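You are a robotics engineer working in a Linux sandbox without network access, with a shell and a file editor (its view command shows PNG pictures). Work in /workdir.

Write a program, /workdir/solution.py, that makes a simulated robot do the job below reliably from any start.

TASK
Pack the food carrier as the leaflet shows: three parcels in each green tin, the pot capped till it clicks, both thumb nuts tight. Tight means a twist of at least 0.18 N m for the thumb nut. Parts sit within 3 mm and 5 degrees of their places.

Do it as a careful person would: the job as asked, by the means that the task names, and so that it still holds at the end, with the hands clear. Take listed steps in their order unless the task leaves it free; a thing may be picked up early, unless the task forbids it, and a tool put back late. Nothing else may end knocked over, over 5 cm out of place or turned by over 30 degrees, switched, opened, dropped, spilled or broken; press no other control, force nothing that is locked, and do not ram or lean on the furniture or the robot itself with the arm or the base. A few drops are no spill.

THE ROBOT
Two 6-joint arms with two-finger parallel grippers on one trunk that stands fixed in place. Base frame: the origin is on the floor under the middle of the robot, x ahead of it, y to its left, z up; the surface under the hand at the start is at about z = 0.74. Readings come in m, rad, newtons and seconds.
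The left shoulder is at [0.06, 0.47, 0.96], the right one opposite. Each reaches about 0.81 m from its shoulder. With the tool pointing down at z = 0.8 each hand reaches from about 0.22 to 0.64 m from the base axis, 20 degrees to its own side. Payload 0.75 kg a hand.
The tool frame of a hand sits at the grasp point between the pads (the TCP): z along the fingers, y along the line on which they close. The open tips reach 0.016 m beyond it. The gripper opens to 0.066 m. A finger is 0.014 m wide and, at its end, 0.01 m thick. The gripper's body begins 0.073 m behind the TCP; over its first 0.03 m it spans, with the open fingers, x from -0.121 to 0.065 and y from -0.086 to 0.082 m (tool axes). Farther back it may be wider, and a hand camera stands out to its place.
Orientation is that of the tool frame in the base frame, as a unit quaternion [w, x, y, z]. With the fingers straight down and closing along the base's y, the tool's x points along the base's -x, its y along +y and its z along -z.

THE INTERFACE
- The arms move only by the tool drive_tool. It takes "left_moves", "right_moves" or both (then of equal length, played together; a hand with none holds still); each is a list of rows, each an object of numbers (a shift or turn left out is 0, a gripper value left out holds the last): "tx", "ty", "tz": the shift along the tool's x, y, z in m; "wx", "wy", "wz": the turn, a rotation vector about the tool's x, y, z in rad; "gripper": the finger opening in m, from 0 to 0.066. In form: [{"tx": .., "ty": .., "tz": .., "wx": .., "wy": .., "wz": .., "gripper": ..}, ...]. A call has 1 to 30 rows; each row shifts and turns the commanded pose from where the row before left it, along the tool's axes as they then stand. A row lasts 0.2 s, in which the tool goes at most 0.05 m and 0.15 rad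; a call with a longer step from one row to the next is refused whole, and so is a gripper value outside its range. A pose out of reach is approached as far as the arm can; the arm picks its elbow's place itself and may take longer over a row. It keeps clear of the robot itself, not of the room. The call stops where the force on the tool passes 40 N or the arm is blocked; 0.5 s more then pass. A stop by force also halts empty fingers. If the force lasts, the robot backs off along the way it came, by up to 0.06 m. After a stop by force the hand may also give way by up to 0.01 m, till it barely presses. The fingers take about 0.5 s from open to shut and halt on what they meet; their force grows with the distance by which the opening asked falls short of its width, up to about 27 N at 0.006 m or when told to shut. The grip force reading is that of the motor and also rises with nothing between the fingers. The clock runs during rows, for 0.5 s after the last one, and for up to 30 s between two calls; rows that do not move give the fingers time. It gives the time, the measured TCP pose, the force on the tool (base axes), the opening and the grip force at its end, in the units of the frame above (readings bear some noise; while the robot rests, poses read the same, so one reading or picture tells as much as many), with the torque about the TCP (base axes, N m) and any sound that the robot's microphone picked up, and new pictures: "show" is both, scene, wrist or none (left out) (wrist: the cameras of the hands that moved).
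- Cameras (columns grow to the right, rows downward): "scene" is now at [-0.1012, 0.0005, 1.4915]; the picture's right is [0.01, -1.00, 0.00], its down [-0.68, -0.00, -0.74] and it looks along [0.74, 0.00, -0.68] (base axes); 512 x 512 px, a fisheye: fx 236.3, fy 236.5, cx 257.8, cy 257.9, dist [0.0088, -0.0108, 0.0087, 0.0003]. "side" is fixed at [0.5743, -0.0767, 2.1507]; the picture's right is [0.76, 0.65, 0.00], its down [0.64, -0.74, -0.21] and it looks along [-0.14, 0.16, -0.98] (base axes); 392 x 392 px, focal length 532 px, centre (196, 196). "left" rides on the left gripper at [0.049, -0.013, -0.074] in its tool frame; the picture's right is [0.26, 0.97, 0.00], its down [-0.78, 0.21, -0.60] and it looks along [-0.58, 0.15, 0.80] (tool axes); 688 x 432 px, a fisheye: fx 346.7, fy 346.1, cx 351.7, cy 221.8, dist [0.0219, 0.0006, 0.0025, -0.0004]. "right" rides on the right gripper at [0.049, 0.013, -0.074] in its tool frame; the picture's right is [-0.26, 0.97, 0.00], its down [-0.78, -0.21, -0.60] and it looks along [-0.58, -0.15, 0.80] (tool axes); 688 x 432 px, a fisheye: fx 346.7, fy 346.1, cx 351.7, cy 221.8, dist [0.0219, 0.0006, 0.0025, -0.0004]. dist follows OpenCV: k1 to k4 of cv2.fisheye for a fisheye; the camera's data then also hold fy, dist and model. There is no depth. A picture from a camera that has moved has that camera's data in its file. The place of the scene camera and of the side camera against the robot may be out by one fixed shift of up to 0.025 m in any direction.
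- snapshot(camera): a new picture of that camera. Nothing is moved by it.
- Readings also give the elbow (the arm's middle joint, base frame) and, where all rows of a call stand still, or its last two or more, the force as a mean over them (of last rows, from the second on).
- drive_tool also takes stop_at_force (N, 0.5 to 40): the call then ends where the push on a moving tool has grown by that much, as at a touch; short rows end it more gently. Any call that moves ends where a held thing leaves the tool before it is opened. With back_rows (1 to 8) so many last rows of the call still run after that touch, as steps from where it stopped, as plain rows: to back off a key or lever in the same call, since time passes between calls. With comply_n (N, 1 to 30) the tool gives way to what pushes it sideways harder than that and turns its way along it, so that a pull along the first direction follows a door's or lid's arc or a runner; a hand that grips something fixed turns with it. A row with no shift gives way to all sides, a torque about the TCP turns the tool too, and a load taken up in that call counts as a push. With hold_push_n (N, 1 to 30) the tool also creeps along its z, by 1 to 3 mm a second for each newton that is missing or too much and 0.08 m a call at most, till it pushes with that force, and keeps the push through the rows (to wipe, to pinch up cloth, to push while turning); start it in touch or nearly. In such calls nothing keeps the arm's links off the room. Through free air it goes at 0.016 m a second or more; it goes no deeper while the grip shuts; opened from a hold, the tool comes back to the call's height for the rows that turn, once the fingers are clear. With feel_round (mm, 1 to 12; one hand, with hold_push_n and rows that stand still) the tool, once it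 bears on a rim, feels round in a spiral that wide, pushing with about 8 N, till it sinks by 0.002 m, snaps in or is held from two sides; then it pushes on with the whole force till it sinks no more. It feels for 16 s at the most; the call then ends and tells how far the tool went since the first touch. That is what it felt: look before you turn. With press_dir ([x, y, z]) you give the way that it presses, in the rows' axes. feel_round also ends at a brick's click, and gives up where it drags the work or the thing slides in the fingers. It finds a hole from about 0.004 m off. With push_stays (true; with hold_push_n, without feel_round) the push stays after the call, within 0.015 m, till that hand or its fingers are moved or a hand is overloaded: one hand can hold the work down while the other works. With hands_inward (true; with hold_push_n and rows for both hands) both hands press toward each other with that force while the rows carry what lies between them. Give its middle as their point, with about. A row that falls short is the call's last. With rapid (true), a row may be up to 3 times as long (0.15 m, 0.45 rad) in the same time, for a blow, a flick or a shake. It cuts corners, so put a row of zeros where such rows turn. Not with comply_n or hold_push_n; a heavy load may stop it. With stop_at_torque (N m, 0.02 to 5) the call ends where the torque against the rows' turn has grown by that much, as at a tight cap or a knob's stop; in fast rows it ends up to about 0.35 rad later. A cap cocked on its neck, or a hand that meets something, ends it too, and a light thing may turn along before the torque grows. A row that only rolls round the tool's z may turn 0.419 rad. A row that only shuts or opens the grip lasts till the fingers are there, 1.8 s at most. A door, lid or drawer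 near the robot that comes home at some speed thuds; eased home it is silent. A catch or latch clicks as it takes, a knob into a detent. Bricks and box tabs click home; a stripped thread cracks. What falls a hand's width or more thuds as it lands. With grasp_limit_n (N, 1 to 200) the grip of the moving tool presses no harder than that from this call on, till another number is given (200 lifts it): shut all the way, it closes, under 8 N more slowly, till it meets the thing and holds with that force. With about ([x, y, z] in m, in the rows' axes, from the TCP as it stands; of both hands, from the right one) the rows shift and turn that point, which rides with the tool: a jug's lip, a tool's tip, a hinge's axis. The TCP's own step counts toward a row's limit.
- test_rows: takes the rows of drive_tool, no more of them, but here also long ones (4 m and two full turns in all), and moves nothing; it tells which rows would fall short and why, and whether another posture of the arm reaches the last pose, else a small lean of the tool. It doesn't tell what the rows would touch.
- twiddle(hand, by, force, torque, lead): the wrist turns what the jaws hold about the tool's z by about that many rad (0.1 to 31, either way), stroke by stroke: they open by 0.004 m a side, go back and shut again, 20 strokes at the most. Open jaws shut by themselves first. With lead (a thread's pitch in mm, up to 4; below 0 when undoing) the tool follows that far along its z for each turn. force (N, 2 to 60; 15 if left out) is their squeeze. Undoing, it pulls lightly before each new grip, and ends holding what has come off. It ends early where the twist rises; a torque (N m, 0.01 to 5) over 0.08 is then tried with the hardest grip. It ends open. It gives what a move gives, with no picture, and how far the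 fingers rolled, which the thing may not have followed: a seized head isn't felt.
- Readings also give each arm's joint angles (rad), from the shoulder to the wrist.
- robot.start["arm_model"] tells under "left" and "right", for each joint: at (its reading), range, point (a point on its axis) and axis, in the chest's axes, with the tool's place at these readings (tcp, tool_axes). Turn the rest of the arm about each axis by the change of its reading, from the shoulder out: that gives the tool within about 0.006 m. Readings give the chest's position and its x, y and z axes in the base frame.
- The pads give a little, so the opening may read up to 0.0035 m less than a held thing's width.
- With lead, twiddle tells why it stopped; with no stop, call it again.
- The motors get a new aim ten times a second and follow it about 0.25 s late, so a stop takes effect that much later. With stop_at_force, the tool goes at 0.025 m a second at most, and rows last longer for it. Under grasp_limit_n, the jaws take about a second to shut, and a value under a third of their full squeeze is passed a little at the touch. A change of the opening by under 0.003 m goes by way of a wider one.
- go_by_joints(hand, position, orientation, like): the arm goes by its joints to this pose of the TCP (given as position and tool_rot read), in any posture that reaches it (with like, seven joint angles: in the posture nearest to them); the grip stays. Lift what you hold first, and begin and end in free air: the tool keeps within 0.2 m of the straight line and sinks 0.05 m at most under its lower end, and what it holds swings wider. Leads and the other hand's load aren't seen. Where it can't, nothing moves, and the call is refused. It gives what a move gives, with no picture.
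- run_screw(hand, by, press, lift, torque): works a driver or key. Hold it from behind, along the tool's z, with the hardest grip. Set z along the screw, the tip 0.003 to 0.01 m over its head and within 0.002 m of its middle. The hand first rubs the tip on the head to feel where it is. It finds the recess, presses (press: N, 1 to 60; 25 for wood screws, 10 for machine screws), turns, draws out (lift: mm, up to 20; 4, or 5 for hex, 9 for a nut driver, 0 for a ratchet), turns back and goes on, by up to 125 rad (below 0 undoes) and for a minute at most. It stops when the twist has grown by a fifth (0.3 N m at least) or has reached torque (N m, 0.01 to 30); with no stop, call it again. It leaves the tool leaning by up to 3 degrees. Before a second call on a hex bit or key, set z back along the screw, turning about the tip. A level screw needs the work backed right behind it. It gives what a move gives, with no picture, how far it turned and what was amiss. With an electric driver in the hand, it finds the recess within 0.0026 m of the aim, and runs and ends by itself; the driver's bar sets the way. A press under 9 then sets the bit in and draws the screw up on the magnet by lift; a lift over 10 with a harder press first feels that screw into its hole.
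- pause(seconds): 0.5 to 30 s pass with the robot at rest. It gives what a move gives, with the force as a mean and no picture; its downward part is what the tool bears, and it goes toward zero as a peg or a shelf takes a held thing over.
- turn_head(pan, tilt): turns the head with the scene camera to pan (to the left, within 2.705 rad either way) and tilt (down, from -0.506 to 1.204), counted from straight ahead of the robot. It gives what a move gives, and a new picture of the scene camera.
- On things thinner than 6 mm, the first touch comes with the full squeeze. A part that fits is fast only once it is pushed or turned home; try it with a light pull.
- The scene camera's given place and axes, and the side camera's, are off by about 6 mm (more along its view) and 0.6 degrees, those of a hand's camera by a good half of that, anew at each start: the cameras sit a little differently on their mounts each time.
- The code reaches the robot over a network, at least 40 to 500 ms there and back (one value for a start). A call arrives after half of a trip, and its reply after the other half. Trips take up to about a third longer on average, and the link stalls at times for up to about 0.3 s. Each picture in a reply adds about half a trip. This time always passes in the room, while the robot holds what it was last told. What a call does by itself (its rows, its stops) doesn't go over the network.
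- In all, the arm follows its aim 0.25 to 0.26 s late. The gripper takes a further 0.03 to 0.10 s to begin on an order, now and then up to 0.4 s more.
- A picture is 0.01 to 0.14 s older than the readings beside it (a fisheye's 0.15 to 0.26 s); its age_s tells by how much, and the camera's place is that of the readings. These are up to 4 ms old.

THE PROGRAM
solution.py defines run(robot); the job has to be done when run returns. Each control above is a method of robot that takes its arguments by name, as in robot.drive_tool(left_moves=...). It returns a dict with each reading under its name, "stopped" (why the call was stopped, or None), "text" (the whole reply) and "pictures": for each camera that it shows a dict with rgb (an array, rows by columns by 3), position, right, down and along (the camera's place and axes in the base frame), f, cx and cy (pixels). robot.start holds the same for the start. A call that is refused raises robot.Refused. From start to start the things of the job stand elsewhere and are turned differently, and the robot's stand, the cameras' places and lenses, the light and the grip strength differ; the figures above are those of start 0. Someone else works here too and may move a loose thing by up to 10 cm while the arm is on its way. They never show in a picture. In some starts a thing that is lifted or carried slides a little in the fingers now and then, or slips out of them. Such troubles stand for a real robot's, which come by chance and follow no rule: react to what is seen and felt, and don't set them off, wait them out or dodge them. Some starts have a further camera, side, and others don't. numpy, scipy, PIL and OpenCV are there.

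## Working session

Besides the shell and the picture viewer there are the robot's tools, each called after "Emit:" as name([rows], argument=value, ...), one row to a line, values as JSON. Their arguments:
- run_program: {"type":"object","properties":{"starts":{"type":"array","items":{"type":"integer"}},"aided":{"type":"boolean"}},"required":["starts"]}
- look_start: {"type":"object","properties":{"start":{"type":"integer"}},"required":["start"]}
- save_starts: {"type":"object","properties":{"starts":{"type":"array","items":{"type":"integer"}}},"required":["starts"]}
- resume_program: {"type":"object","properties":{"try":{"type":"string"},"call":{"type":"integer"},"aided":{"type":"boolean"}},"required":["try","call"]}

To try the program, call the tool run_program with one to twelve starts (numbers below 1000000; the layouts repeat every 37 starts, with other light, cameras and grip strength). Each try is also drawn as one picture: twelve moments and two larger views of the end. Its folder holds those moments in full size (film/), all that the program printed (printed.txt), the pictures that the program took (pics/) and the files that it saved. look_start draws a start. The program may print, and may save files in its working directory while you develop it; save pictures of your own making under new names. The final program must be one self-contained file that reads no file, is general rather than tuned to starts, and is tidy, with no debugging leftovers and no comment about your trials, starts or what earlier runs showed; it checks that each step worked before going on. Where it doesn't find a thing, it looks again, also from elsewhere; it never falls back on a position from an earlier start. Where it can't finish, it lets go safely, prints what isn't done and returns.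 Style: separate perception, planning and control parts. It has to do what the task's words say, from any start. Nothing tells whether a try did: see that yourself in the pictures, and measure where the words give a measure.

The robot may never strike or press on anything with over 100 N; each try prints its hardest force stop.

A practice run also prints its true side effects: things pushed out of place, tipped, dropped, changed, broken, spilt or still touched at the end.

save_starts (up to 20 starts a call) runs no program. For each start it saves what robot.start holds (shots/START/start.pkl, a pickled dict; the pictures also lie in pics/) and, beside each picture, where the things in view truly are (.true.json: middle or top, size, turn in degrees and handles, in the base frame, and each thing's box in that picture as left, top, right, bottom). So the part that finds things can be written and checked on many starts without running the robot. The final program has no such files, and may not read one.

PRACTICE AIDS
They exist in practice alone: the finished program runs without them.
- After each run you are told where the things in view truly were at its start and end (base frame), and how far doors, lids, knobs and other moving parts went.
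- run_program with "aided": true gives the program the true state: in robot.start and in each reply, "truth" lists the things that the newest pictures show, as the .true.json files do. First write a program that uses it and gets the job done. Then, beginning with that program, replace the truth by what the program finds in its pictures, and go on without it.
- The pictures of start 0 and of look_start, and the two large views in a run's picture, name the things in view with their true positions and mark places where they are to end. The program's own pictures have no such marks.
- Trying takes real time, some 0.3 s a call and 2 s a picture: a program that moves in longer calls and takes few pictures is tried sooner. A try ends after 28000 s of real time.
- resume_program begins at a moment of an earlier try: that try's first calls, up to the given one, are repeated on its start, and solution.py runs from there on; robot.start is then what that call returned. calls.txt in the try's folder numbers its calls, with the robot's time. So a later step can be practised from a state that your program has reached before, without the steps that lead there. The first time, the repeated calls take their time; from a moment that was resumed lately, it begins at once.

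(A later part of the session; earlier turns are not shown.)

```bash
cd /workdir; awk '$1>=51' runs/012_start0/notes.txt | grep -v "test ok" | cut -c1-170 | head -150
```

```text
 51 frame frame [293.2 283.8 739.6] yaw 95.1 tilt 0.1 err [-2.8  2.8 -0.4] yaw 0.1 truetilt 0 0.93
 51 == checkpoint step 0 t  cpu 25.42
 51 plan green tin left direct 0.85 tilt 0.00 grip [  9.1 -63.9  29. ] goal [293.2 283.8 746.6]
 53   l p [280.9 489.1 939.1] e [-1.7 -1.5  0.3 -0.4  0.2 -0.2] F [0.4 1.2 4.6] w 65.80 
 54   fit green tin [ 0.1  0.1  0.2 -0.  -0.  -0.1] support 0.99 0.99
 54 seen green tin [267.6 546.  740.2] yaw 88.4 tilt 0.1 err [-4.4  3.   0.2] yaw 0.4 truetilt 0
 55   l p [333.  552.1 804.4] e [ 1.3 -1.3  0.1 -0.3  0.1  0.2] F [1.9 1.7 5.1] w 28.00 
 56   fit green tin [-0.  -0.2 -0.   0.  -0.1 -0.2] support 0.61 0.93
 56 near green tin [267.6 545.8 740.2] yaw 88.2 tilt 0.1 err [-4.5  2.9  0.2] yaw 0.2 truetilt 0
 57   l p [332.6 553.6 805.2] e [ 0.9  0.6  0.9  0.1 -0.1  0.1] F [2.2 0.8 4.8] w 28.00 
 58   l p [331.2 553.1 769.8] e [-0.6  0.1  0.5 -0.3 -0.2 -0.1] F [3.1 1.2 5.4] w 28.00 
 59   l p [330.8 553.  769.3] e [-1.  -0.   0.  -0.3 -0.1  0. ] F [ 0.1 -0.8  5.5] w 2.30 
 60   l p [330.9 554.4 808.4] e [-0.8  1.4 -1.   0.2  0.1  0.1] F [ 1.3  0.2 -9.9] w 2.30 
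 61   fit green tin [-1.4 -0.7  0.6  0.4 -0.4 -4.5] support 0.26 0.88
 61 held green tin [266.3 551.9 779.5] yaw 83.8 tilt 0.9 err [-4.9  2.6  0.5] yaw -0.2 truetilt 0 True
 63   l p [354.2 301.4 912.1] e [-1.9  1.9 -1.6  0.7 -0.1 -0.1] F [ 1.3 -0.7  4.3] w 2.30 
 64   fit green tin [-0.  -0.   0.1  0.1 -0.1 -0. ] support 0.28 0.93
 64 held green tin [291.3 286.2 883.5] yaw 95.0 tilt 0.8 err [-2.8  2.   0.5] yaw -0.0 truetilt 0 True
 65   l p [356.6 300.1 892.4] e [ 0.4  0.6 -0.1  0.5  0.2  0.1] F [ 1.5 -0.5  3.9] w 2.30 
 66   fit green tin [-0.1 -0.1 -0.3  0.1  0.1 -0.1] support 0.28 0.89
 66 held green tin [293.4 284.6 864.2] yaw 95.1 tilt 0.7 err [-3.5  2.4  0.2] yaw -0.9 truetilt 1 True
 66   fit frame [-0.4 -0.2  0.   0.  -0.  -0. ] support 0.22 1.00
 66 base frame [292.8 283.6 739.6] yaw 95.1 tilt 0.1 err [-3.2  2.6 -0.4] yaw 0.1 truetilt 0
 67   l p [357.1 300.2 892. ] e [ 1.3  0.9 -0.9 -0.4  0.  -0.1] F [ 2.2 -2.1  3.2] w 2.30 
 68   l p [355.4 298.8 892.2] e [-0.5 -0.5 -0.7 -0.1 -0.3  0. ] F [1.5 0.2 4.6] w 2.30 
 69   l p [355.1 298.9 893.2] e [-0.8 -0.5  0.4  0.   0.2  0.2] F [ 1.1 -0.1  3.9] w 2.30 
 70   l p [356.  300.3 894. ] e [ 0.1  0.9  1.1  0.   0.1 -0. ] F [ 0.6 -0.7  3.9] w 2.30 
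 71   l p [356.7 299.3 892.9] e [ 0.8 -0.1  0.  -0.1 -0.2 -0. ] F [ 1.  -0.9  2.8] w 2.30 
 72   l p [355.7 298.7 885.3] e [-0.1 -0.6  0.4  0.2  0.3 -0.2] F [ 1.9 -0.2  4. ] w 2.30 
 73   l p [355.3 299.2 874.6] e [-0.6 -0.2 -1.3  0.2  0.2 -0.3] F [ 3.7 -0.6  1.8] w 2.30 
 74   fit green tin [ 0.   0.   0.   0.1  0.  -0.1] support 0.28 0.89
 74 held green tin [292.  283.9 846.4] yaw 94.7 tilt 0.3 err [-3.9  2.9  0.4] yaw -0.3 truetilt 1 True
 74 threaded 0 [-0.1 -0.  -0.   0.  -0.1  0.1] [-8.4 -7.8]
 75   l p [355.6 298.8 776.5] e [-0.3 -0.5  0.5 -0.1 -0.1 -0.5] F [ 1.7 -0.3  6.1] w 2.30 
 76   fit green tin [-0.2 -0.1 -0.4 -0.   0.2  0. ] support 0.28 0.83
 76 held green tin [292.2 283.5 747.8] yaw 94.6 tilt 0.2 err [-3.8  2.5 -0.2] yaw -0.4 truetilt 1 True
 77   l p [354.4 299.3 774.7] e [-1.5 -0.1 -1.3  0.1  0.2 -0. ] F [-3.2  3.   3.1] w 20.30 
 78   l p [354.5 298.3 819.8] e [ 0.2 -1.   0.2 -0.2 -0.2  0.1] F [ 0.4  0.5 -8.9] w 20.30 
 80   l p [291.  287.5 955.1] e [-0.3  0.8  2.1 -0.2 -0.6 -0.1] F [-0.1 -1.1  4.4] w 66.00 
 81   fit green tin [ 0.   0.   0.7 -0.1  0.1  0.1] support 0.70 0.98
 81 packed green tin [292.8 283.6 747.3] yaw 95.2 tilt 0.2 err [-3.1  2.6  0.3] yaw 0.2 truetilt 0 [ 0.   0.   0.7 -0.1  0.1  0.1]
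 81 frame frame [293.3 283.9 739.6] yaw 95.1 tilt 0.1 err [-2.6  3.  -0.4] yaw 0.1 truetilt 0 1.00
 81 == checkpoint step 1 t  cpu 27.91
 81 plan parcel left direct 1.91 tilt 5.00 grip [-12.4   0.   21.2] goal [292.8 283.6 757.8]
 83   l p [333.6  52.9 832.4] e [ 3.5 11.7  7.1  1.   0.1  7.8] F [-8.3 10.6  1.8] w 66.00 
 84   l p [330.3  42.7 820.7] e [ 0.3  1.6 -4.5  0.5  0.1  0. ] F [ 1.6 -1.6  4.8] w 66.00 
 85   fit parcel [ 0.5 -0.1  0.2  0.   0.  -1.6] support 0.67 0.88
 85 seen parcel [342.2  45.5 744.2] yaw 19.3 tilt 0.0 err [-1.8  2.5 -0.3] yaw -1.7 truetilt 0
 86   l p [330.8  41.1 785.8] e [ 0.4 -0.2 -1.6  0.4  0.3  0.1] F [-0.2  0.6  3.4] w 44.30 
 87   fit parcel [-0.   0.3  0.2  0.  -0.   0.2] support 0.50 0.68
 87 near parcel [342.1  45.8 744.3] yaw 19.5 tilt 0.0 err [-1.9  2.8 -0.2] yaw -1.5 truetilt 0
 88   l p [330.5  40.8 765.5] e [ 0.1 -0.8 -0.  -0.   0.1 -0.2] F [ 1.7 -1.3  4.3] w 44.30 
 89   l p [330.7  40.7 765.1] e [ 0.3 -0.9 -0.5 -0.2 -0.1  0. ] F [ 5.9 -8.6  7.2] w 28.40 
 90   l p [329.9  40.6 803.2] e [-0.4 -1.1 -2.4 -0.1  0.2  0. ] F [ 1.2 -0.2 -7.5] w 28.40 
 91   fit parcel [-0.6 -1.1  1.9  1.4 -6.2  2. ] support 0.53 0.89
 91 held parcel [341.4  45.1 785.4] yaw 21.6 tilt 6.1 err [-2.5  2.9  2.9] yaw 0.6 truetilt 0 True
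 93   l p [294.4 271.4 824.2] e [ 0.3 -2.   2.4 -1.1 -0.1 -0. ] F [ 1.3 -1.   4.5] w 28.40 
 94   fit parcel [ 0.3 -0.2  0.   0.5 -1.   0.4] support 0.58 0.88
 94 held parcel [293.5 281.1 805.1] yaw 95.6 tilt 1.1 err [-2.6  3.2  3.6] yaw 1.6 truetilt 8 True
 95   l p [293.5 274.6 793.5] e [-0.5  0.9 -1.3  0.2  0.2  0.1] F [-0.1 -1.5  4.4] w 28.40 
 96   fit parcel [ 0.  -0.3 -0.3  0.   0.6 -0.2] support 0.58 0.88
 96 held parcel [292.2 284.3 774.2] yaw 95.1 tilt 1.0 err [-2.6  2.3  2.7] yaw 1.1 truetilt 7 True
 96   fit green tin [ 0.6  0.8 -0.2 -0.   0.   0. ] support 0.39 0.92
 96 base green tin [293.4 284.4 747.1] yaw 95.2 tilt 0.2 err [-2.5  3.4  0.1] yaw 0.2 truetilt 0
 97   l p [294.9 274.7 794.9] e [ 0.4 -0.1  0.  -0.2 -0.3 -0.2] F [ 2.4 -0.8  5.4] w 28.40 
 98   l p [294.3 274.2 777.4] e [-0.1 -0.6  0.5 -0.3 -0.   0.1] F [ 2.8 -0.2  6. ] w 28.40 
 99   l p [293.1 275.3 776.4] e [-1.4  0.5 -0.5  0.3  0.2  0.1] F [-2.3  1.3  2.4] w 33.40 
100   l p [294.3 273.8 822.4] e [ 1.3 -1.5  1.  -0.1 -0.  -0.1] F [ 1.2 -1.  -6.7] w 33.40 
102   l p [291.7 287.  953.1] e [-0.8 -0.8  0.3  0.  -0.1  0. ] F [ 1.8 -0.9  5.4] w 66.10 
103   fit parcel [-2.   0.9  0.  -0.   0.  -0.6] support 0.70 0.70
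103 packed parcel [291.5 285.3 751.6] yaw 94.7 tilt 0.2 err [-4.5  3.4  0.1] yaw 0.7 truetilt 0 [-2.   0.9  0.  -0.   0.  -0.6]
103 frame frame [293.  284.2 739.4] yaw 95.2 tilt 0.1 err [-2.9  3.2 -0.6] yaw 0.2 truetilt 0 1.00
103 == checkpoint step 2 t  cpu 30.35
103 plan parcel left direct 1.93 tilt 0.00 grip [-8.5  0.  21. ] goal [328.3 287.6 754.5]
105   l p [249.9  37.8 820.9] e [ 1.6  1.5 -4.1  0.7 -0.3 -0. ] F [ 0.8 -0.7  4.4] w 66.10 
106   fit parcel [ 0.6  0.9  0.3 -0.   0.   0.1] support 0.94 0.95
106 seen parcel [252.7  44.8 744.3] yaw 63.3 tilt 0.0 err [-1.3  2.8 -0.2] yaw 0.3 truetilt 0
107   l p [249.3  38.3 787.7] e [ 0.4  1.1  0.5 -0.1  0.2 -0.1] F [-0.9  1.1  3.6] w 44.50 
108   fit parcel [ 0.3  0.2  0.2  0.  -0.   1.2] support 0.75 0.83
108 near parcel [253.   44.9 744.5] yaw 64.5 tilt 0.0 err [-1.   2.9 -0. ] yaw 1.5 truetilt 0
109   l p [249.3  37.9 788.4] e [ 0.   0.6  0.9  0.3 -0.  -0.1] F [-0.6  1.7  3. ] w 44.50 
110   l p [248.8  35.4 766. ] e [-0.5 -1.9  0.5 -0.3  0.2  0.2] F [-0.5 -1.3  3.8] w 44.50 
111   l p [249.3  35.4 765.5] e [-0.  -1.9 -0.  -0.3  0.1  0. ] F [-0.7  1.5  5.4] w 28.40 
112   l p [248.8  36.8 803.9] e [-0.6 -0.5 -1.5 -0.1  0.1  0.1] F [-0.4 -0.9 -9.1] w 28.40 
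113   fit parcel [ 1.1 -0.2  2.8  2.1 -3.7  1.2] support 0.62 0.91
113 held parcel [254.   46.6 786.2] yaw 65.8 tilt 4.4 err [-1.6  3.3  3.7] yaw 0.8 truetilt 0 True
115   l p [328.  275.4 815.6] e [-1.3 -2.3 -2.3 -0.9  0.4  0.3] F [ 2.  -0.8  4.3] w 28.40 
116   fit parcel [ 0.1  0.1  0.4  0.5  0.8 -0.4] support 0.33 0.64
116 held parcel [326.9 285.2 797.4] yaw 95.1 tilt 1.5 err [-1.9  4.2  3.9] yaw 1.1 truetilt 6 True
117   l p [328.2 277.3 791.1] e [-0.8 -0.4  0.5 -0.1 -0.1 -0.3] F [ 2.3 -0.7  4.3] w 28.40 
118   fit parcel [-0.2  0.1  0.3  0.6  0.5 -0.3] support 0.27 0.89
118 held parcel [327.3 287.3 773.4] yaw 94.6 tilt 0.8 err [-2.6  4.2  3.9] yaw 0.6 truetilt 5 True
118   fit green tin [-0.3  0.2 -0.1 -0.   0.  -0. ] support 0.32 0.91
118 base green tin [293.1 284.6 747. ] yaw 95.2 tilt 0.2 err [-2.8  3.7  0. ] yaw 0.2 truetilt 0
119   l p [327.4 277.4 790.8] e [-1.5 -0.6  0.6 -0.  -0.2  0.1] F [ 2.4 -1.9  3.8] w 28.40 
120   l p [327.6 279.9 789. ] e [-1.3  1.9 -1.3  0.2  0.6 -0.2] F [-4.3  2.3  4.5] w 28.40 
121   l p [330.2 276.9 791.2] e [ 1.4 -1.1  0.9 -0.1 -0.3  0.1] F [ 0.7 -0.2  5.1] w 28.40 
122   l p [329.7 277.2 790.5] e [ 0.9 -0.8  0.2 -0.1 -0.2 -0. ] F [ 2.  -0.4  3.8] w 28.40 
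123   l p [328.4 278.4 790.6] e [-0.5  0.4  0.3  0.1  0.3  0.3] F [ 0.1 -1.2  4.8] w 28.40 
124   l p [332.5 277.7 780. ] e [ 3.7 -0.3  7.7 -0.6 -0.8 -0. ] F [-5.1  5.3 28.5] w 28.20 
125   l p [331.6 277.2 780.5] e [ 2.8 -0.8  8.3 -0.4 -0.7 -0.2] F [-0.1  0.   4.4] w 30.60 stopped in row 1 (left hand): the force on the tool passed its limit at 40 N (t
126   l p [328.8 277.3 823.8] e [-2.8  0.1 -1.7  0.2  0.8 -0.1] F [ -3.3   0.8 -12.6] w 30.30 
128   l p [291.7 288.2 955.7] e [ 0.4  0.7  3.  -0.6 -0.9  0.1] F [ 0.8 -0.5  4.6] w 65.90 
129   fit parcel [-7.2 -6.7  0.1 -0.  -0.   4. ] support 0.97 0.97
129 packed parcel [320.8 281.1 751.5] yaw 99.2 tilt 0.2 err [-2.2  3.2  0. ] yaw 0.2 truetilt 0 [-7.2 -6.7  0.1 -0.  -0.   4. ]
129 frame frame [293.  282.8 739.4] yaw 95.3 tilt 0.1 err [-28.9   6.8  -0.6] yaw -3.7 truetilt 0 0.14
129 == checkpoint step 3 t  cpu 32.42
129 plan parcel right relay 7.12 tilt 5.00 grip [-2.4  0.  21.2] goal [288.  12. 744.]
131   l p [ 329.5  499.8 1026.8] e [-0.5 -0.2 -3.2 -0.6  0.4  0.2] F [ 1.2 -0.3  5.4] w 65.90 
133   r p [ 524.4 -105.2  815.9] e [ 0.7 -2.7 -5.3 -1.1  0.5 -0.1] F [-11.1  -9.4   3. ] w 66.00 
134   fit parcel [-0.6  0.8  0.2  0.  -0.  -0. ] support 0.69 0.88
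134 seen parcel [521.5 -99.9 740.2] yaw 131.0 tilt 0.0 err [-1.6  5.1 -0.3] yaw 0.0 truetilt 0
135   r p [524.9 -99.  787.2] e [ 1.9  2.7  3.8  0.4 -0.4 -0. ] F [3.1 2.8 4. ] w 43.70 
136   r p [ 520.9 -103.   778.3] e [-2.2 -1.3 -5.1 -0.1  0.3 -0. ] F [8.3 7.3 1.1] w 43.70 
137   r p [ 522.6 -101.8  785. ] e [-0.4 -0.1  1.6  0.1  0.1 -0. ] F [-3.6 -2.1  3.9] w 43.70 
138   fit parcel [-0.   0.3  0.3 -0.  -0.  -0.7] support 0.53 0.71
138 near parcel [521.4 -99.6 740.4] yaw 130.3 tilt 0.0 err [-1.6  5.4 -0.1] yaw -0.7 truetilt 0
139   r p [ 525.5 -100.2  766. ] e [ 2.5  1.2  4.3  0.5 -0.7  0. ] F [-6.2 -6.   3.8] w 43.70 
140   r p [ 526.3 -100.1  764. ] e [ 3.3  1.3  2.3  0.5 -0.9  0.1] F [11.7 10.1  3.2] w 28.10 
141   r p [ 523.7 -101.6  801.9] e [ 0.7 -0.1  0.2 -0.1 -0.  -0. ] F [ 0.5 -0.1 -8. ] w 28.10 
142   fit parcel [ 2.3  3.   3.2  2.5  1.2 -0.5] support 0.75 0.92
142 held parcel [520.5 -97.8 781.7] yaw 129.7 tilt 2.8 err [-2.2  5.9  3.2] yaw -0.3 truetilt 1 True
144   r p [293.8  13.4 783.7] e [ 2.7 -1.1 -0.8 -0.1 -1.2  0.3] F [1.3 2.2 5.4] w 28.10 
145   fit parcel [ 0.1  0.1  0.2  0.1  0.5 -0.2] support 0.67 0.96
145 held parcel [291.3  10.9 763.4] yaw -138.9 tilt 0.7 err [-2.8  0.9  4.9] yaw -0.9 truetilt 4 True
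146   r p [292.5  14.5 768.3] e [ 1.7  0.   4.1  0.  -0.1 -0.3] F [ -5.4 -13.    5.9] w 28.10 
147   r p [292.2  14.  768.4] e [ 1.4 -0.5  4.1 -0.2  0.  -0.3] F [-4.5 -8.8  0.3] w 44.10 
148   r p [291.4  13.3 802.2] e [-0.9 -0.7 -3.2  0.1  0.   0.4] F [ 2.1  3.5 -7.1] w 44.10 
148 plan parcel left direct 2.31 tilt 0.00 grip [ 3.5  0.  21. ] goal [258.3 281.5 754.6]
150   r p [ 299.6 -352.6 1023.9] e [-0.4 -2.6 -6.1  1.2  0.3  0.1] F [2.4 1.2 5.2] w 44.10 
152   l p [289.3  14.4 817.7] e [ 2.2  4.6 -7.3  1.4 -0.3 -0.2] F [ 0.9 -1.5  4.3] w 65.90 
153   l p [289.2  14.6 817. ] e [ 2.1  4.8 -8.   1.5 -0.3 -0.2] F [ 1.9 -2.1  4.1] w 65.90 
154   fit parcel [ 1.8  2.2  0.3 -0.   0.   1.3] support 0.95 0.95
154 seen parcel [291.5  14.2 744.3] yaw -138.0 tilt 0.0 err [-1.5  3.2 -0.2] yaw 1.0 truetilt 0
155   l p [288.5  12.2 787.4] e [-0.5  0.3  0.1 -0.1 -0.  -0.1] F [-1.3  1.7  3.6] w 46.20 
156   fit parcel [ 0.3  0.2  0.3 -0.  -0.  -0.3] support 0.91 0.91
156 near parcel [291.8  14.4 744.6] yaw -138.2 tilt 0.0 err [-1.2  3.4  0.1] yaw 0.8 truetilt 0
157   l p [289.4  11.7 765.5] e [ 0.2 -0.4 -0.2  0.2  0.   0.1] F [-5.1  7.5  3.8] w 44.20 
158   l p [289.6  11.5 765.4] e [ 0.3 -0.6 -0.3  0.2  0.   0.1] F [-5.9 12.3  2.9] w 28.20 
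159   l p [289.5  11.7 803.4] e [ 0.2 -0.4 -2.2  0.4  0.1  0.1] F [ 0.6 -1.8 -8. ] w 28.20 
160   fit parcel [ 0.4 -0.1  3.1  1.  -2.2 -0.3] support 0.67 0.98
160 held parcel [292.4  14.7 785.8] yaw -138.5 tilt 2.5 err [-0.9  3.5  3.3] yaw -0.5 truetilt 0 True
162   l p [256.9 276.2 820.9] e [-2.2 -1.8  3.5 -0.6  0.1  0.1] F [ 2.2 -0.8  4.9] w 28.20 
163   fit parcel [-0.   0.1  0.6  0.8  1.3  0.3] support 0.67 0.98
163 held parcel [255.9 279.6 803.7] yaw -84.3 tilt 1.6 err [-2.9  4.6  4.2] yaw 0.7 truetilt 3 True
164   l p [261.2 273.7 793.2] e [ 2.4 -4.5  3.3 -0.5 -0.5  0.1] F [ 0.2 -1.6 15.6] w 28.20 
165   l p [259.  277.4 790.3] e [ 0.2 -0.8  0.4 -0.  -0.3 -0.2] F [ 0.6 -1.6 15.8] w 28.20 
166   fit parcel [ 1.9  0.2 10.6 -6.4  1.9 -1.4] support 0.47 0.58
166 held parcel [260.4 280.3 783.6] yaw -86.3 tilt 6.7 err [-1.4  4.3 -2. ] yaw -1.3 truetilt 0 True
166   fit green tin [ 0.3  1.4 -0.1  0.   0.   0. ] support 0.03 0.12
```

```bash
cd /workdir && ./pv.py 2 1 12_0:96,103,118,129 12_13:119,118 ; awk '$1>=103' runs/012_start13/notes.txt | grep -v "test ok" | cut -c1-170 | head -40
```

```text
103   fit parcel [ 0.7 -2.2  0.1 -0.  -0.  -0.3] support 0.98 0.98
103 packed parcel [326.7 259.3 751.8] yaw 96.2 tilt 0.4 err [ 2.8 -1.6  0.3] yaw -0.8 truetilt 0 [ 0.7 -2.2  0.1 -0.  -0.  -0.3]
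103 frame frame [325.  260.6 739.4] yaw 96.5 tilt 0.0 err [ 2.  -1.4 -0.6] yaw -0.5 truetilt 0 0.75
103 == checkpoint step 2 t  cpu 28.31
103 plan parcel left direct 3.10 tilt 5.00 grip [-7.4  0.  21.2] goal [291.3 257.5 754.9]
105   l p [347.4 -21.2 819.9] e [ 0.3  0.9 -5.3  0.7  0.  -0.1] F [0.2 1.6 4.4] w 65.90 
106   fit parcel [-0.1  0.2  0.2 -0.  -0.   0.3] support 0.94 0.94
106 seen parcel [346.6 -14.4 744.2] yaw 92.9 tilt 0.0 err [ 2.6 -1.4 -0.3] yaw -0.1 truetilt 0
107   l p [346.9 -22.1 787.2] e [-0.1 -0.2 -0.3  0.1 -0.1 -0.1] F [ 1.8 -4.6  3.7] w 44.10 
108   fit parcel [ 0.1  0.3  0.3 -0.   0.   0. ] support 0.73 0.94
108 near parcel [346.7 -14.1 744.5] yaw 92.9 tilt 0.0 err [ 2.7 -1.1  0. ] yaw -0.1 truetilt 0
109   l p [346.8 -21.5 766. ] e [-0.3  0.   0.3  0.   0.2 -0.2] F [ 1.1 -0.9  4.6] w 44.10 
110   l p [346.7 -20.9 764.1] e [-0.4  0.6 -1.6  0.   0.2 -0.1] F [ 0.3 -2.9  4.4] w 28.00 
111   l p [347.2 -22.  804.2] e [ 0.  -0.5 -1.5  0.   0.2  0.1] F [ 1.1 -1.6 -7.7] w 28.00 
112   fit parcel [-0.6  1.1  3.1  1.7 -1.4  0.5] support 0.73 0.94
112 held parcel [346.7 -13.8 787.9] yaw 93.6 tilt 2.2 err [ 1.5 -0.   3.4] yaw 0.6 truetilt 0 True
114   l p [291.1 248.6 819.2] e [-1.6 -1.3  2.7 -0.7 -0.3  0.2] F [ 1.7 -1.1  5. ] w 28.00 
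115   fit parcel [-0.1  0.2  0.4  0.6 -0.8 -0.1] support 0.58 0.74
115 held parcel [289.7 256.2 803. ] yaw 96.7 tilt 0.7 err [2.6 0.2 3.5] yaw 0.7 truetilt 3 True
116   l p [292.3 248.9 788.5] e [-0.5 -1.  -0.6 -0.  -0.2 -0.2] F [ 0.2 -1.3  4.5] w 28.00 
117   fit parcel [ 0.2 -0.5 -0.6 -0.9  1.7  0.1] support 0.58 0.82
117 held parcel [290.9 256.  771.6] yaw 96.4 tilt 2.1 err [2.2 0.1 3.1] yaw 0.4 truetilt 3 True
117   fit green tin [-0.5  0.  -0.2  0.   0.  -0. ] support 0.52 0.94
117 base green tin [325.5 261.5 747. ] yaw -83.5 tilt 0.4 err [ 2.6 -1.4  0. ] yaw 0.5 truetilt 0
118   l p [292.6 251.  789.5] e [ 0.9  0.8 -0.1 -0.3  0.2  0.2] F [ 2.4 -0.4  4.9] w 28.00 
119   l p [292.  249.7 789.4] e [ 0.2 -0.5 -0.2  0.1  0.1  0.1] F [ 2.2 -0.9  4.5] w 28.00 
120   l p [293.7 248.4 781.7] e [ 1.9 -1.8 10.2 -0.6 -0.4  0.5] F [-0.7  0.3  6.9] w 28.00 stopped in row 4 (left hand): the force on the tool passed its limit at 43 N (t
120 Traceback (most recent call last):
  File "solution.py", line 1854, in run
    try: (globals().get('body') or real_run)(Dev.robot)
         ~~~~~~~~~~~~~~~~~~~~~~~~~~~~~~~~~~~^^^^^^^^^^^
  File "solution.py", line 1798, in run
    job.work()
    ~~~~~~~~^^
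  File "solution.py", line 1790, in work
    step()
    ~~~~^^
  File "solution.py", line 1731, in lay_parcel
    self.check(arm)
    ~~~~~~~~~~^^^^^
```

View /workdir/v/a.png

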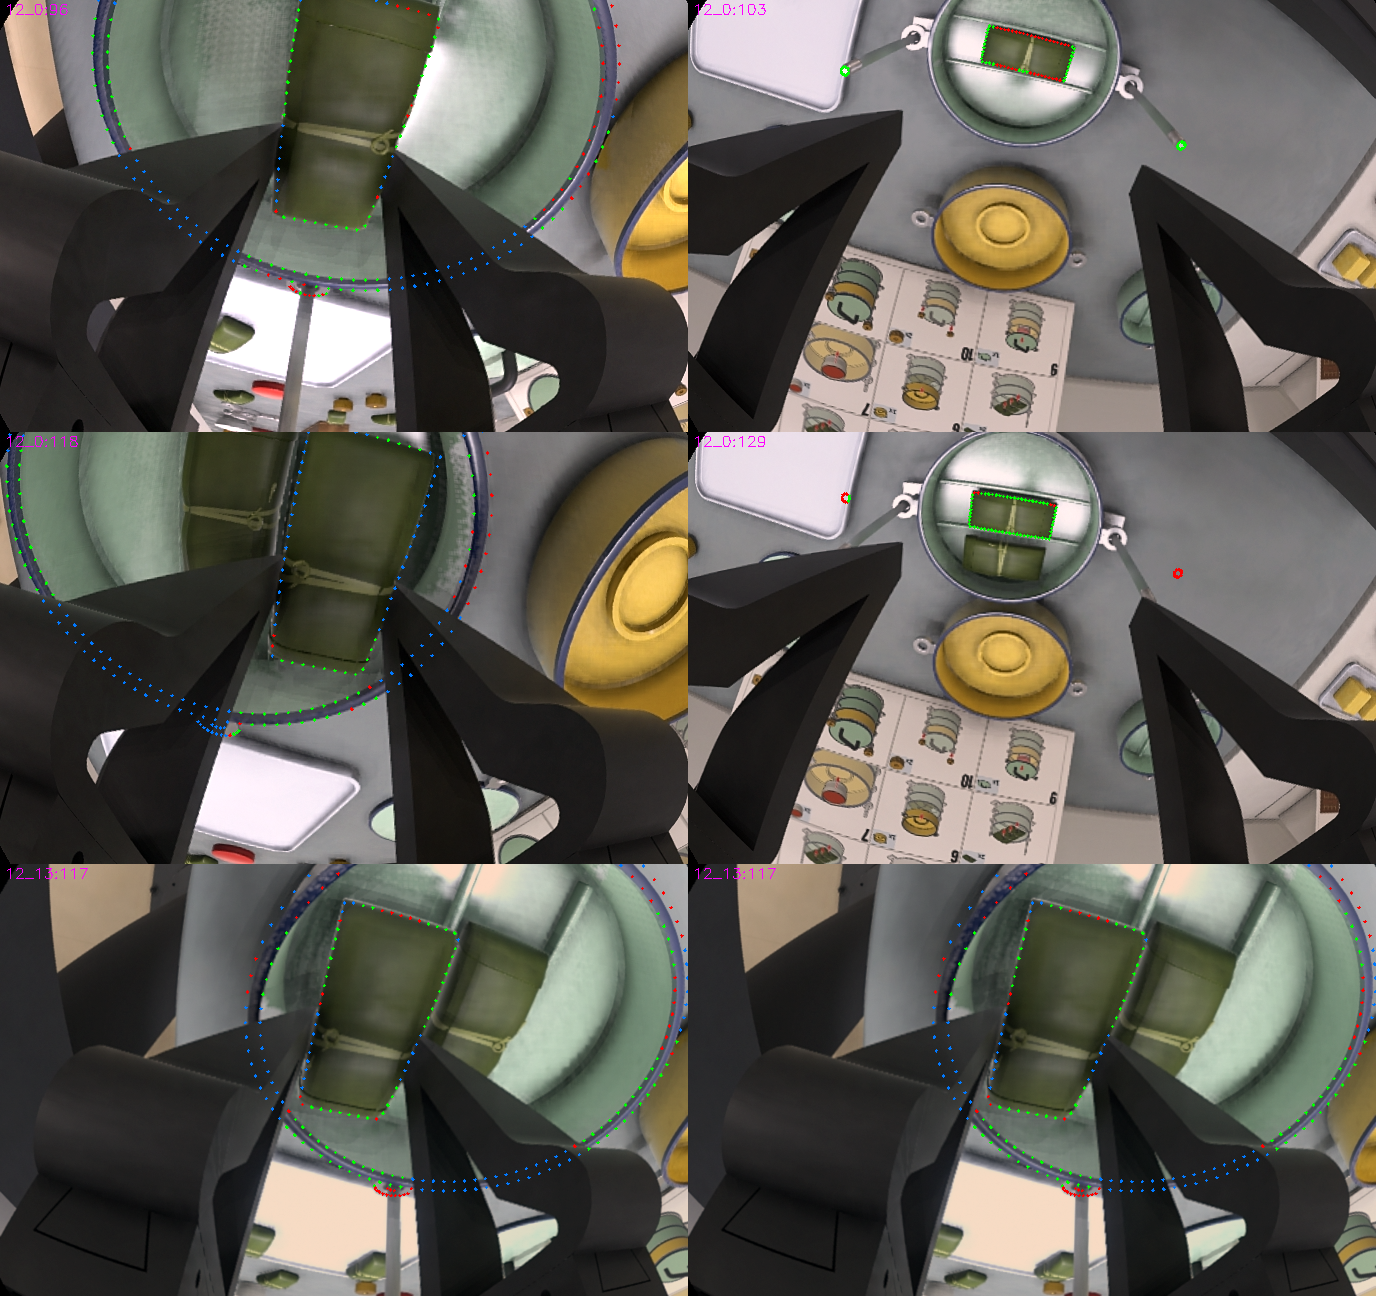

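```bash
cd /workdir && awk '$1>=51' runs/012_start4/notes.txt | grep -E "plan|packed|threaded|frame fr|checkpoint|held (green|yellow)" | cut -c1-150; awk '$1>=336' runs/012_start4/notes.txt | grep -v "test ok" | cut -c1-150 | head -40
```

```text
 51 frame frame [391.8 204.9 739.7] yaw 82.6 tilt 0.0 err [-4.2  1.9 -0.3] yaw 0.6 truetilt 0 1.00
 51 == checkpoint step 0 t  cpu 22.41
 51 plan green tin left direct 0.25 tilt 0.00 grip [ -2.1 -64.6  29. ] goal [391.8 204.9 746.7]
 61 held green tin [355.1 434.5 778.4] yaw 84.7 tilt 0.1 err [-3.9  1.5  0.4] yaw 0.7 truetilt 0 True
 65 held green tin [391.7 206.8 882.4] yaw -98.4 tilt 0.8 err [-3.4  1.5  0.4] yaw -0.4 truetilt 1 True
 67 held green tin [391.5 205.2 864.3] yaw -97.3 tilt 0.2 err [-3.5  1.2  0.3] yaw -0.3 truetilt 0 True
 73 held green tin [391.9 203.9 847.1] yaw -97.2 tilt 0.2 err [-3.1  0.9  0.1] yaw -0.2 truetilt 0 True
 73 threaded 0 [-0.   0.  -0.  -0.1  0.   0. ] [-7.5 -7.4]
 75 held green tin [393.2 203.4 748.1] yaw -97.9 tilt 0.3 err [-2.8  0.4  0.1] yaw -0.9 truetilt 0 True
 80 packed green tin [392.4 204.5 747.3] yaw -97.1 tilt 0.2 err [-3.6  1.5  0.3] yaw -0.1 truetilt 0 [ 1.2  0.4  0.7 -0.1  0.2  0.3]
 80 frame frame [392.  204.6 739.7] yaw 82.6 tilt 0.0 err [-4.   1.6 -0.3] yaw -0.4 truetilt 0 1.00
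 80 == checkpoint step 1 t  cpu 25.02
 80 plan parcel left direct 3.65 tilt 10.00 grip [-11.4   0.   21.4] goal [392.4 204.5 757.8]
104 packed parcel [392.2 203.4 751.6] yaw 82.0 tilt 0.2 err [-2.7  1.4  0.1] yaw -0.0 truetilt 0 [-0.4 -1.  -0.  -0.  -0.  -0.9]
104 frame frame [391.8 204.7 739.5] yaw 82.6 tilt 0.0 err [-4.2  1.7 -0.5] yaw -0.4 truetilt 0 1.00
104 == checkpoint step 2 t  cpu 27.26
104 plan parcel left direct 7.09 tilt 15.57 grip [ 3.6  2.5 24. ] goal [357.9 208.8 754.7]
127 packed parcel [359.2 205.3 751.6] yaw 82.9 tilt 0.2 err [-3.8  1.4 -2.9] yaw -0.1 truetilt 18 [ 1.4 -3.2  0.1  0.  -0.   0.1]
127 frame frame [391.9 204.7 739.4] yaw 82.8 tilt 0.0 err [-3.1  1.7 -0.6] yaw -0.2 truetilt 0 1.00
127 == checkpoint step 3 t  cpu 30.21
127 plan parcel left direct 5.74 tilt 10.00 grip [ 8.6  0.  21.4] goal [427.3 199.8 754.3]
155 packed parcel [425.8 203.5 751.2] yaw -97.0 tilt 0.2 err [-4.1  1.5 -0.3] yaw 1.0 truetilt 0 [-0.4  3.4 -0.  -0.  -0.   0.1]
155 frame frame [391.8 205.  739.3] yaw 82.5 tilt 0.0 err [-4.2  2.  -0.7] yaw 0.5 truetilt 0 1.00
155 == checkpoint step 4 t  cpu 33.17
155 plan green tin left direct 0.04 tilt 0.00 grip [ 2.1 64.6 29. ] goal [391.8 205.  784.3]
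164 held green tin [548.3 467.1 775.2] yaw 171.9 tilt 0.9 err [-4.4  2.2  0.2] yaw 0.9 truetilt 0 True
167 held green tin [393.4 208.6 882.9] yaw 81.8 tilt 0.7 err [-3.7  1.5  0.9] yaw -0.2 truetilt 1 True
169 held green tin [392.6 205.1 864.2] yaw 82.7 tilt 0.3 err [-3.5  1.1  0.2] yaw -0.3 truetilt 0 True
174 held green tin [392.8 204.6 846.4] yaw 82.4 tilt 0.3 err [-3.2  0.6  0.4] yaw -0.6 truetilt 0 True
174 threaded 0 [-0.   0.1 -0.1  0.  -0.1 -0. ] [-7.6 -7.8]
176 held green tin [392.8 203.2 785.7] yaw 81.9 tilt 0.5 err [-3.2  0.4 -0.3] yaw -0.1 truetilt 0 True
181 packed green tin [392.5 203.8 784.6] yaw 82.6 tilt 0.2 err [-3.4  0.9 -0.4] yaw 0.6 truetilt 0 [ 0.7 -1.2  0.3 -0.1  0.2  0.1]
181 frame frame [392.1 204.5 739.2] yaw 82.6 tilt 0.0 err [-3.9  1.6 -0.8] yaw 0.6 truetilt 0 1.00
181 == checkpoint step 5 t  cpu 35.40
181 plan parcel right relay 3.75 tilt 20.00 grip [-0.8  0.  21.2] goal [312.  84. 740.]
199 plan parcel left direct 0.14 tilt 5.00 grip [-4.5  0.  20.6] goal [392.5 203.8 792.1]
225 packed parcel [394.  201.6 789.1] yaw 82.4 tilt 0.2 err [-2.9  1.6 -0.4] yaw 0.4 truetilt 0 [ 1.6 -1.8  0.1 -0.   0.  -0.2]
225 frame frame [392.2 204.7 739.3] yaw 82.6 tilt 0.0 err [-3.8  1.8 -0.7] yaw 0.6 truetilt 0 1.00
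225 == checkpoint step 6 t  cpu 39.10
225 plan parcel right relay 3.56 tilt 5.00 grip [ 4.5  0.  20.6] goal [360. -24. 744.]
243 plan parcel left direct 0.51 tilt 10.00 grip [ 1.4  0.  21.4] goal [427.1 198.9 791.9]
266 packed parcel [425.1 202.6 788.8] yaw 82.4 tilt 0.2 err [-6.8  1.6 -0.7] yaw 0.4 truetilt 0 [-1.7  3.5  0.  -0.  -0.  -0.2]
266 frame frame [391.9 204.8 739.2] yaw 82.4 tilt 0.0 err [-4.2  1.8 -0.8] yaw 0.4 truetilt 0 1.00
266 == checkpoint step 7 t  cpu 43.40
266 plan parcel right relay 3.44 tilt 5.00 grip [ 4.5  0.  20.6] goal [360. -24. 744.]
283 plan parcel left direct 0.37 tilt 10.00 grip [ 1.4  0.  21.4] goal [357.4 208.1 792. ]
305 packed parcel [358.  203.6 789. ] yaw -97.1 tilt 0.2 err [-4.   1.6 -0.5] yaw -0.1 truetilt 0 [ 0.  -4.7  0.1 -0.  -0.   0.3]
305 frame frame [392.1 204.8 739.3] yaw 82.4 tilt 0.0 err [-3.9  1.8 -0.7] yaw 0.4 truetilt 0 1.00
305 == checkpoint step 8 t  cpu 47.13
305 plan yellow tin left direct 1.56 tilt 10.00 grip [44.6 46.6 29.4] goal [392.1 204.8 822.3]
315 held yellow tin [559.8 196.7 774.9] yaw 89.9 tilt 0.8 err [-4.   0.6 -1.1] yaw -0.1 truetilt 1 True
319 held yellow tin [391.7 204.2 882.8] yaw -97.7 tilt 0.3 err [-4.2  1.1  0.8] yaw -0.7 truetilt 0 True
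321 held yellow tin [392.7 205.4 862.9] yaw -97.5 tilt 0.2 err [-4.3  1.4  0.9] yaw -0.5 truetilt 0 True
329 held yellow tin [392.8 204.1 849.9] yaw -98.1 tilt 0.4 err [-4.2  1.2  0.9] yaw -0.1 truetilt 0 True
329 threaded 0 [-0.  -0.2 -0.2  0.1 -0.1  0. ] [-4.6 -4. ]
331 held yellow tin [392.2 204.5 825.6] yaw -97.8 tilt 0.3 err [-3.8  1.6  0.6] yaw 0.2 truetilt 0 True
336 packed yellow tin [392.5 204.8 823.3] yaw -97.6 tilt 0.3 err [-3.5  1.8  0.3] yaw 0.4 truetilt 0 [ 0.3 -0.1  1.  -0.   0.3 -0. ]
336 frame frame [392.3 204.8 739.4] yaw 82.4 tilt 0.0 err [-3.7  1.8 -0.6] yaw 0.4 truetilt 0 0.96
336 == checkpoint step 9 t  cpu 49.66
336 plan pot right relay 3.90 tilt 0.00 grip [ 0.   3.5 27. ] goal [360. -24. 744.]
354 plan pot left direct 0.60 tilt 10.00 grip [ 0.   1.4 27.4] goal [392.5 204.8 828.3]
336   fit yellow tin [ 0.3 -0.1  1.  -0.   0.3 -0. ] support 0.70 0.94
336 packed yellow tin [392.5 204.8 823.3] yaw -97.6 tilt 0.3 err [-3.5  1.8  0.3] yaw 0.4 truetilt 0 [ 0.3 -0.1  1.  -0.   0.3 -0. ]
336 frame frame [392.3 204.8 739.4] yaw 82.4 tilt 0.0 err [-3.7  1.8 -0.6] yaw 0.4 truetilt 0 0.96
336 == checkpoint step 9 t  cpu 49.66
336 plan pot right relay 3.90 tilt 0.00 grip [ 0.   3.5 27. ] goal [360. -24. 744.]
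338   l p [ 328.8  499.  1029.8] e [-1.2 -1.  -0.2 -1.2 -0.2  0.2] F [ 2.5 -0.3  4.2] w 66.00 
340   r p [ 324.7 -213.7  826.6] e [ 0.2 -3.7 -0.4 -0.3 -0.3  0.1] F [1.  2.  4.7] w 66.00 
341   fit pot [-0.2 -0.  -0.  -0.  -0.   0. ] support 0.83 1.00
341 seen pot [ 324.8 -213.5  740. ] yaw 7.2 tilt 0.0 err [-3.2  2.5 -0. ] yaw -77.8 truetilt 0
342   r p [ 324.9 -210.   792.6] e [ 0.5  0.   0.6 -0.5  0.   0.1] F [2.  1.7 5. ] w 66.00 
343   fit pot [-0.4  0.3 -0.2 -0.  -0.  -0. ] support 0.77 0.94
343 near pot [ 324.4 -213.2  739.8] yaw 7.2 tilt 0.0 err [-3.6  2.8 -0.2] yaw -77.8 truetilt 0
344   r p [ 323.8 -209.   767.1] e [-0.2  0.7  0.3  0.3 -0.2  0. ] F [1.7 1.7 4.8] w 66.00 
345   r p [ 322.1 -209.2  766. ] e [-1.8  0.5 -0.8  0.2  0.2  0. ] F [-3.7 -3.2  4.4] w 46.20 
346   r p [ 322.6 -208.7  804.8] e [-1.3  1.  -2.   0.1  0.4  0.1] F [-0.4 -0.1 -8.9] w 46.20 
347   fit pot [-3.2 -1.7 -0.9 -6.4  6.4 -1.3] support 0.47 0.60
347 held pot [ 320.  -216.   777.8] yaw 5.6 tilt 9.2 err [-5.5  1.5 -0.4] yaw -80.4 truetilt 0 True
349   r p [362.7 -28.6 800.7] e [ 0.1 -1.3  8.8 -0.4  0.3 -0.1] F [ -9.7 -16.7   1.6] w 46.20 
350   r p [362.5 -28.5 787.6] e [-0.1 -1.2 -4.2 -0.5  0.4 -0.1] F [-1.1 -2.6  3.3] w 46.20 
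351   fit pot [  1.3  -1.2  -2.7  -5.7 -15.5  -1.1] support 0.35 0.41
351 held pot [359.7 -25.4 759.8] yaw -142.9 tilt 0.6 err [-4.2  2.7 -3.2] yaw -79.9 truetilt 9 False
352   r p [363.1 -26.9 773. ] e [ 0.4  0.4  1.2  0.1 -0.  -0.1] F [0.9 0.2 3.2] w 46.20 
353   r p [363.1 -26.9 772.4] e [ 0.4  0.4  0.6  0.1 -0.  -0.1] F [-0.7 -0.8  3.8] w 64.20 
354   r p [362.1 -28.  817.1] e [-1.  -1.1 -1.3 -0.1 -0.1  0.2] F [ 2.9  3.6 -7.2] w 64.20 
354 plan pot left direct 0.60 tilt 10.00 grip [ 0.   1.4 27.4] goal [392.5 204.8 828.3]
356   r p [ 298.4 -350.7 1028.4] e [-1.6 -0.7 -1.6  0.9 -0.1  0.2] F [2.8 1.7 5. ] w 64.20 
358   l p [363.  -18.6 817.8] e [  1.7   6.1 -13.6   1.7  -0.    0.1] F [ 0.8 -0.1  4.5] w 66.00 
359   fit pot [ 0.2 -0.9 -0.1  0.   0.   0.5] support 0.40 0.40
359 Traceback (most recent call last):
  File "solution.py", line 1854, in run
    try: (globals().get('body') or real_run)(Dev.robot)
         ~~~~~~~~~~~~~~~~~~~~~~~~~~~~~~~~~~~^^^^^^^^^^^
  File "solution.py", line 1798, in run
    job.work()
    ~~~~~~~~^^
  File "solution.py", line 1790, in work
    step()
    ~~~~^^
  File "solution.py", line 1737, in seat_pot
    thing, place = self.put_in(POT, tin, [upright(0, 0, 4.5 * MM, yaw) for yaw in ANY_YAW], 0.5 * MM, 6 * MM, 21 * DEG)
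```

```bash
cd /workdir && ./pv.py 3 1.5 crop=180,0,520,300 12_4:341,343,347,351,359,336
```

```text
(no output)
```

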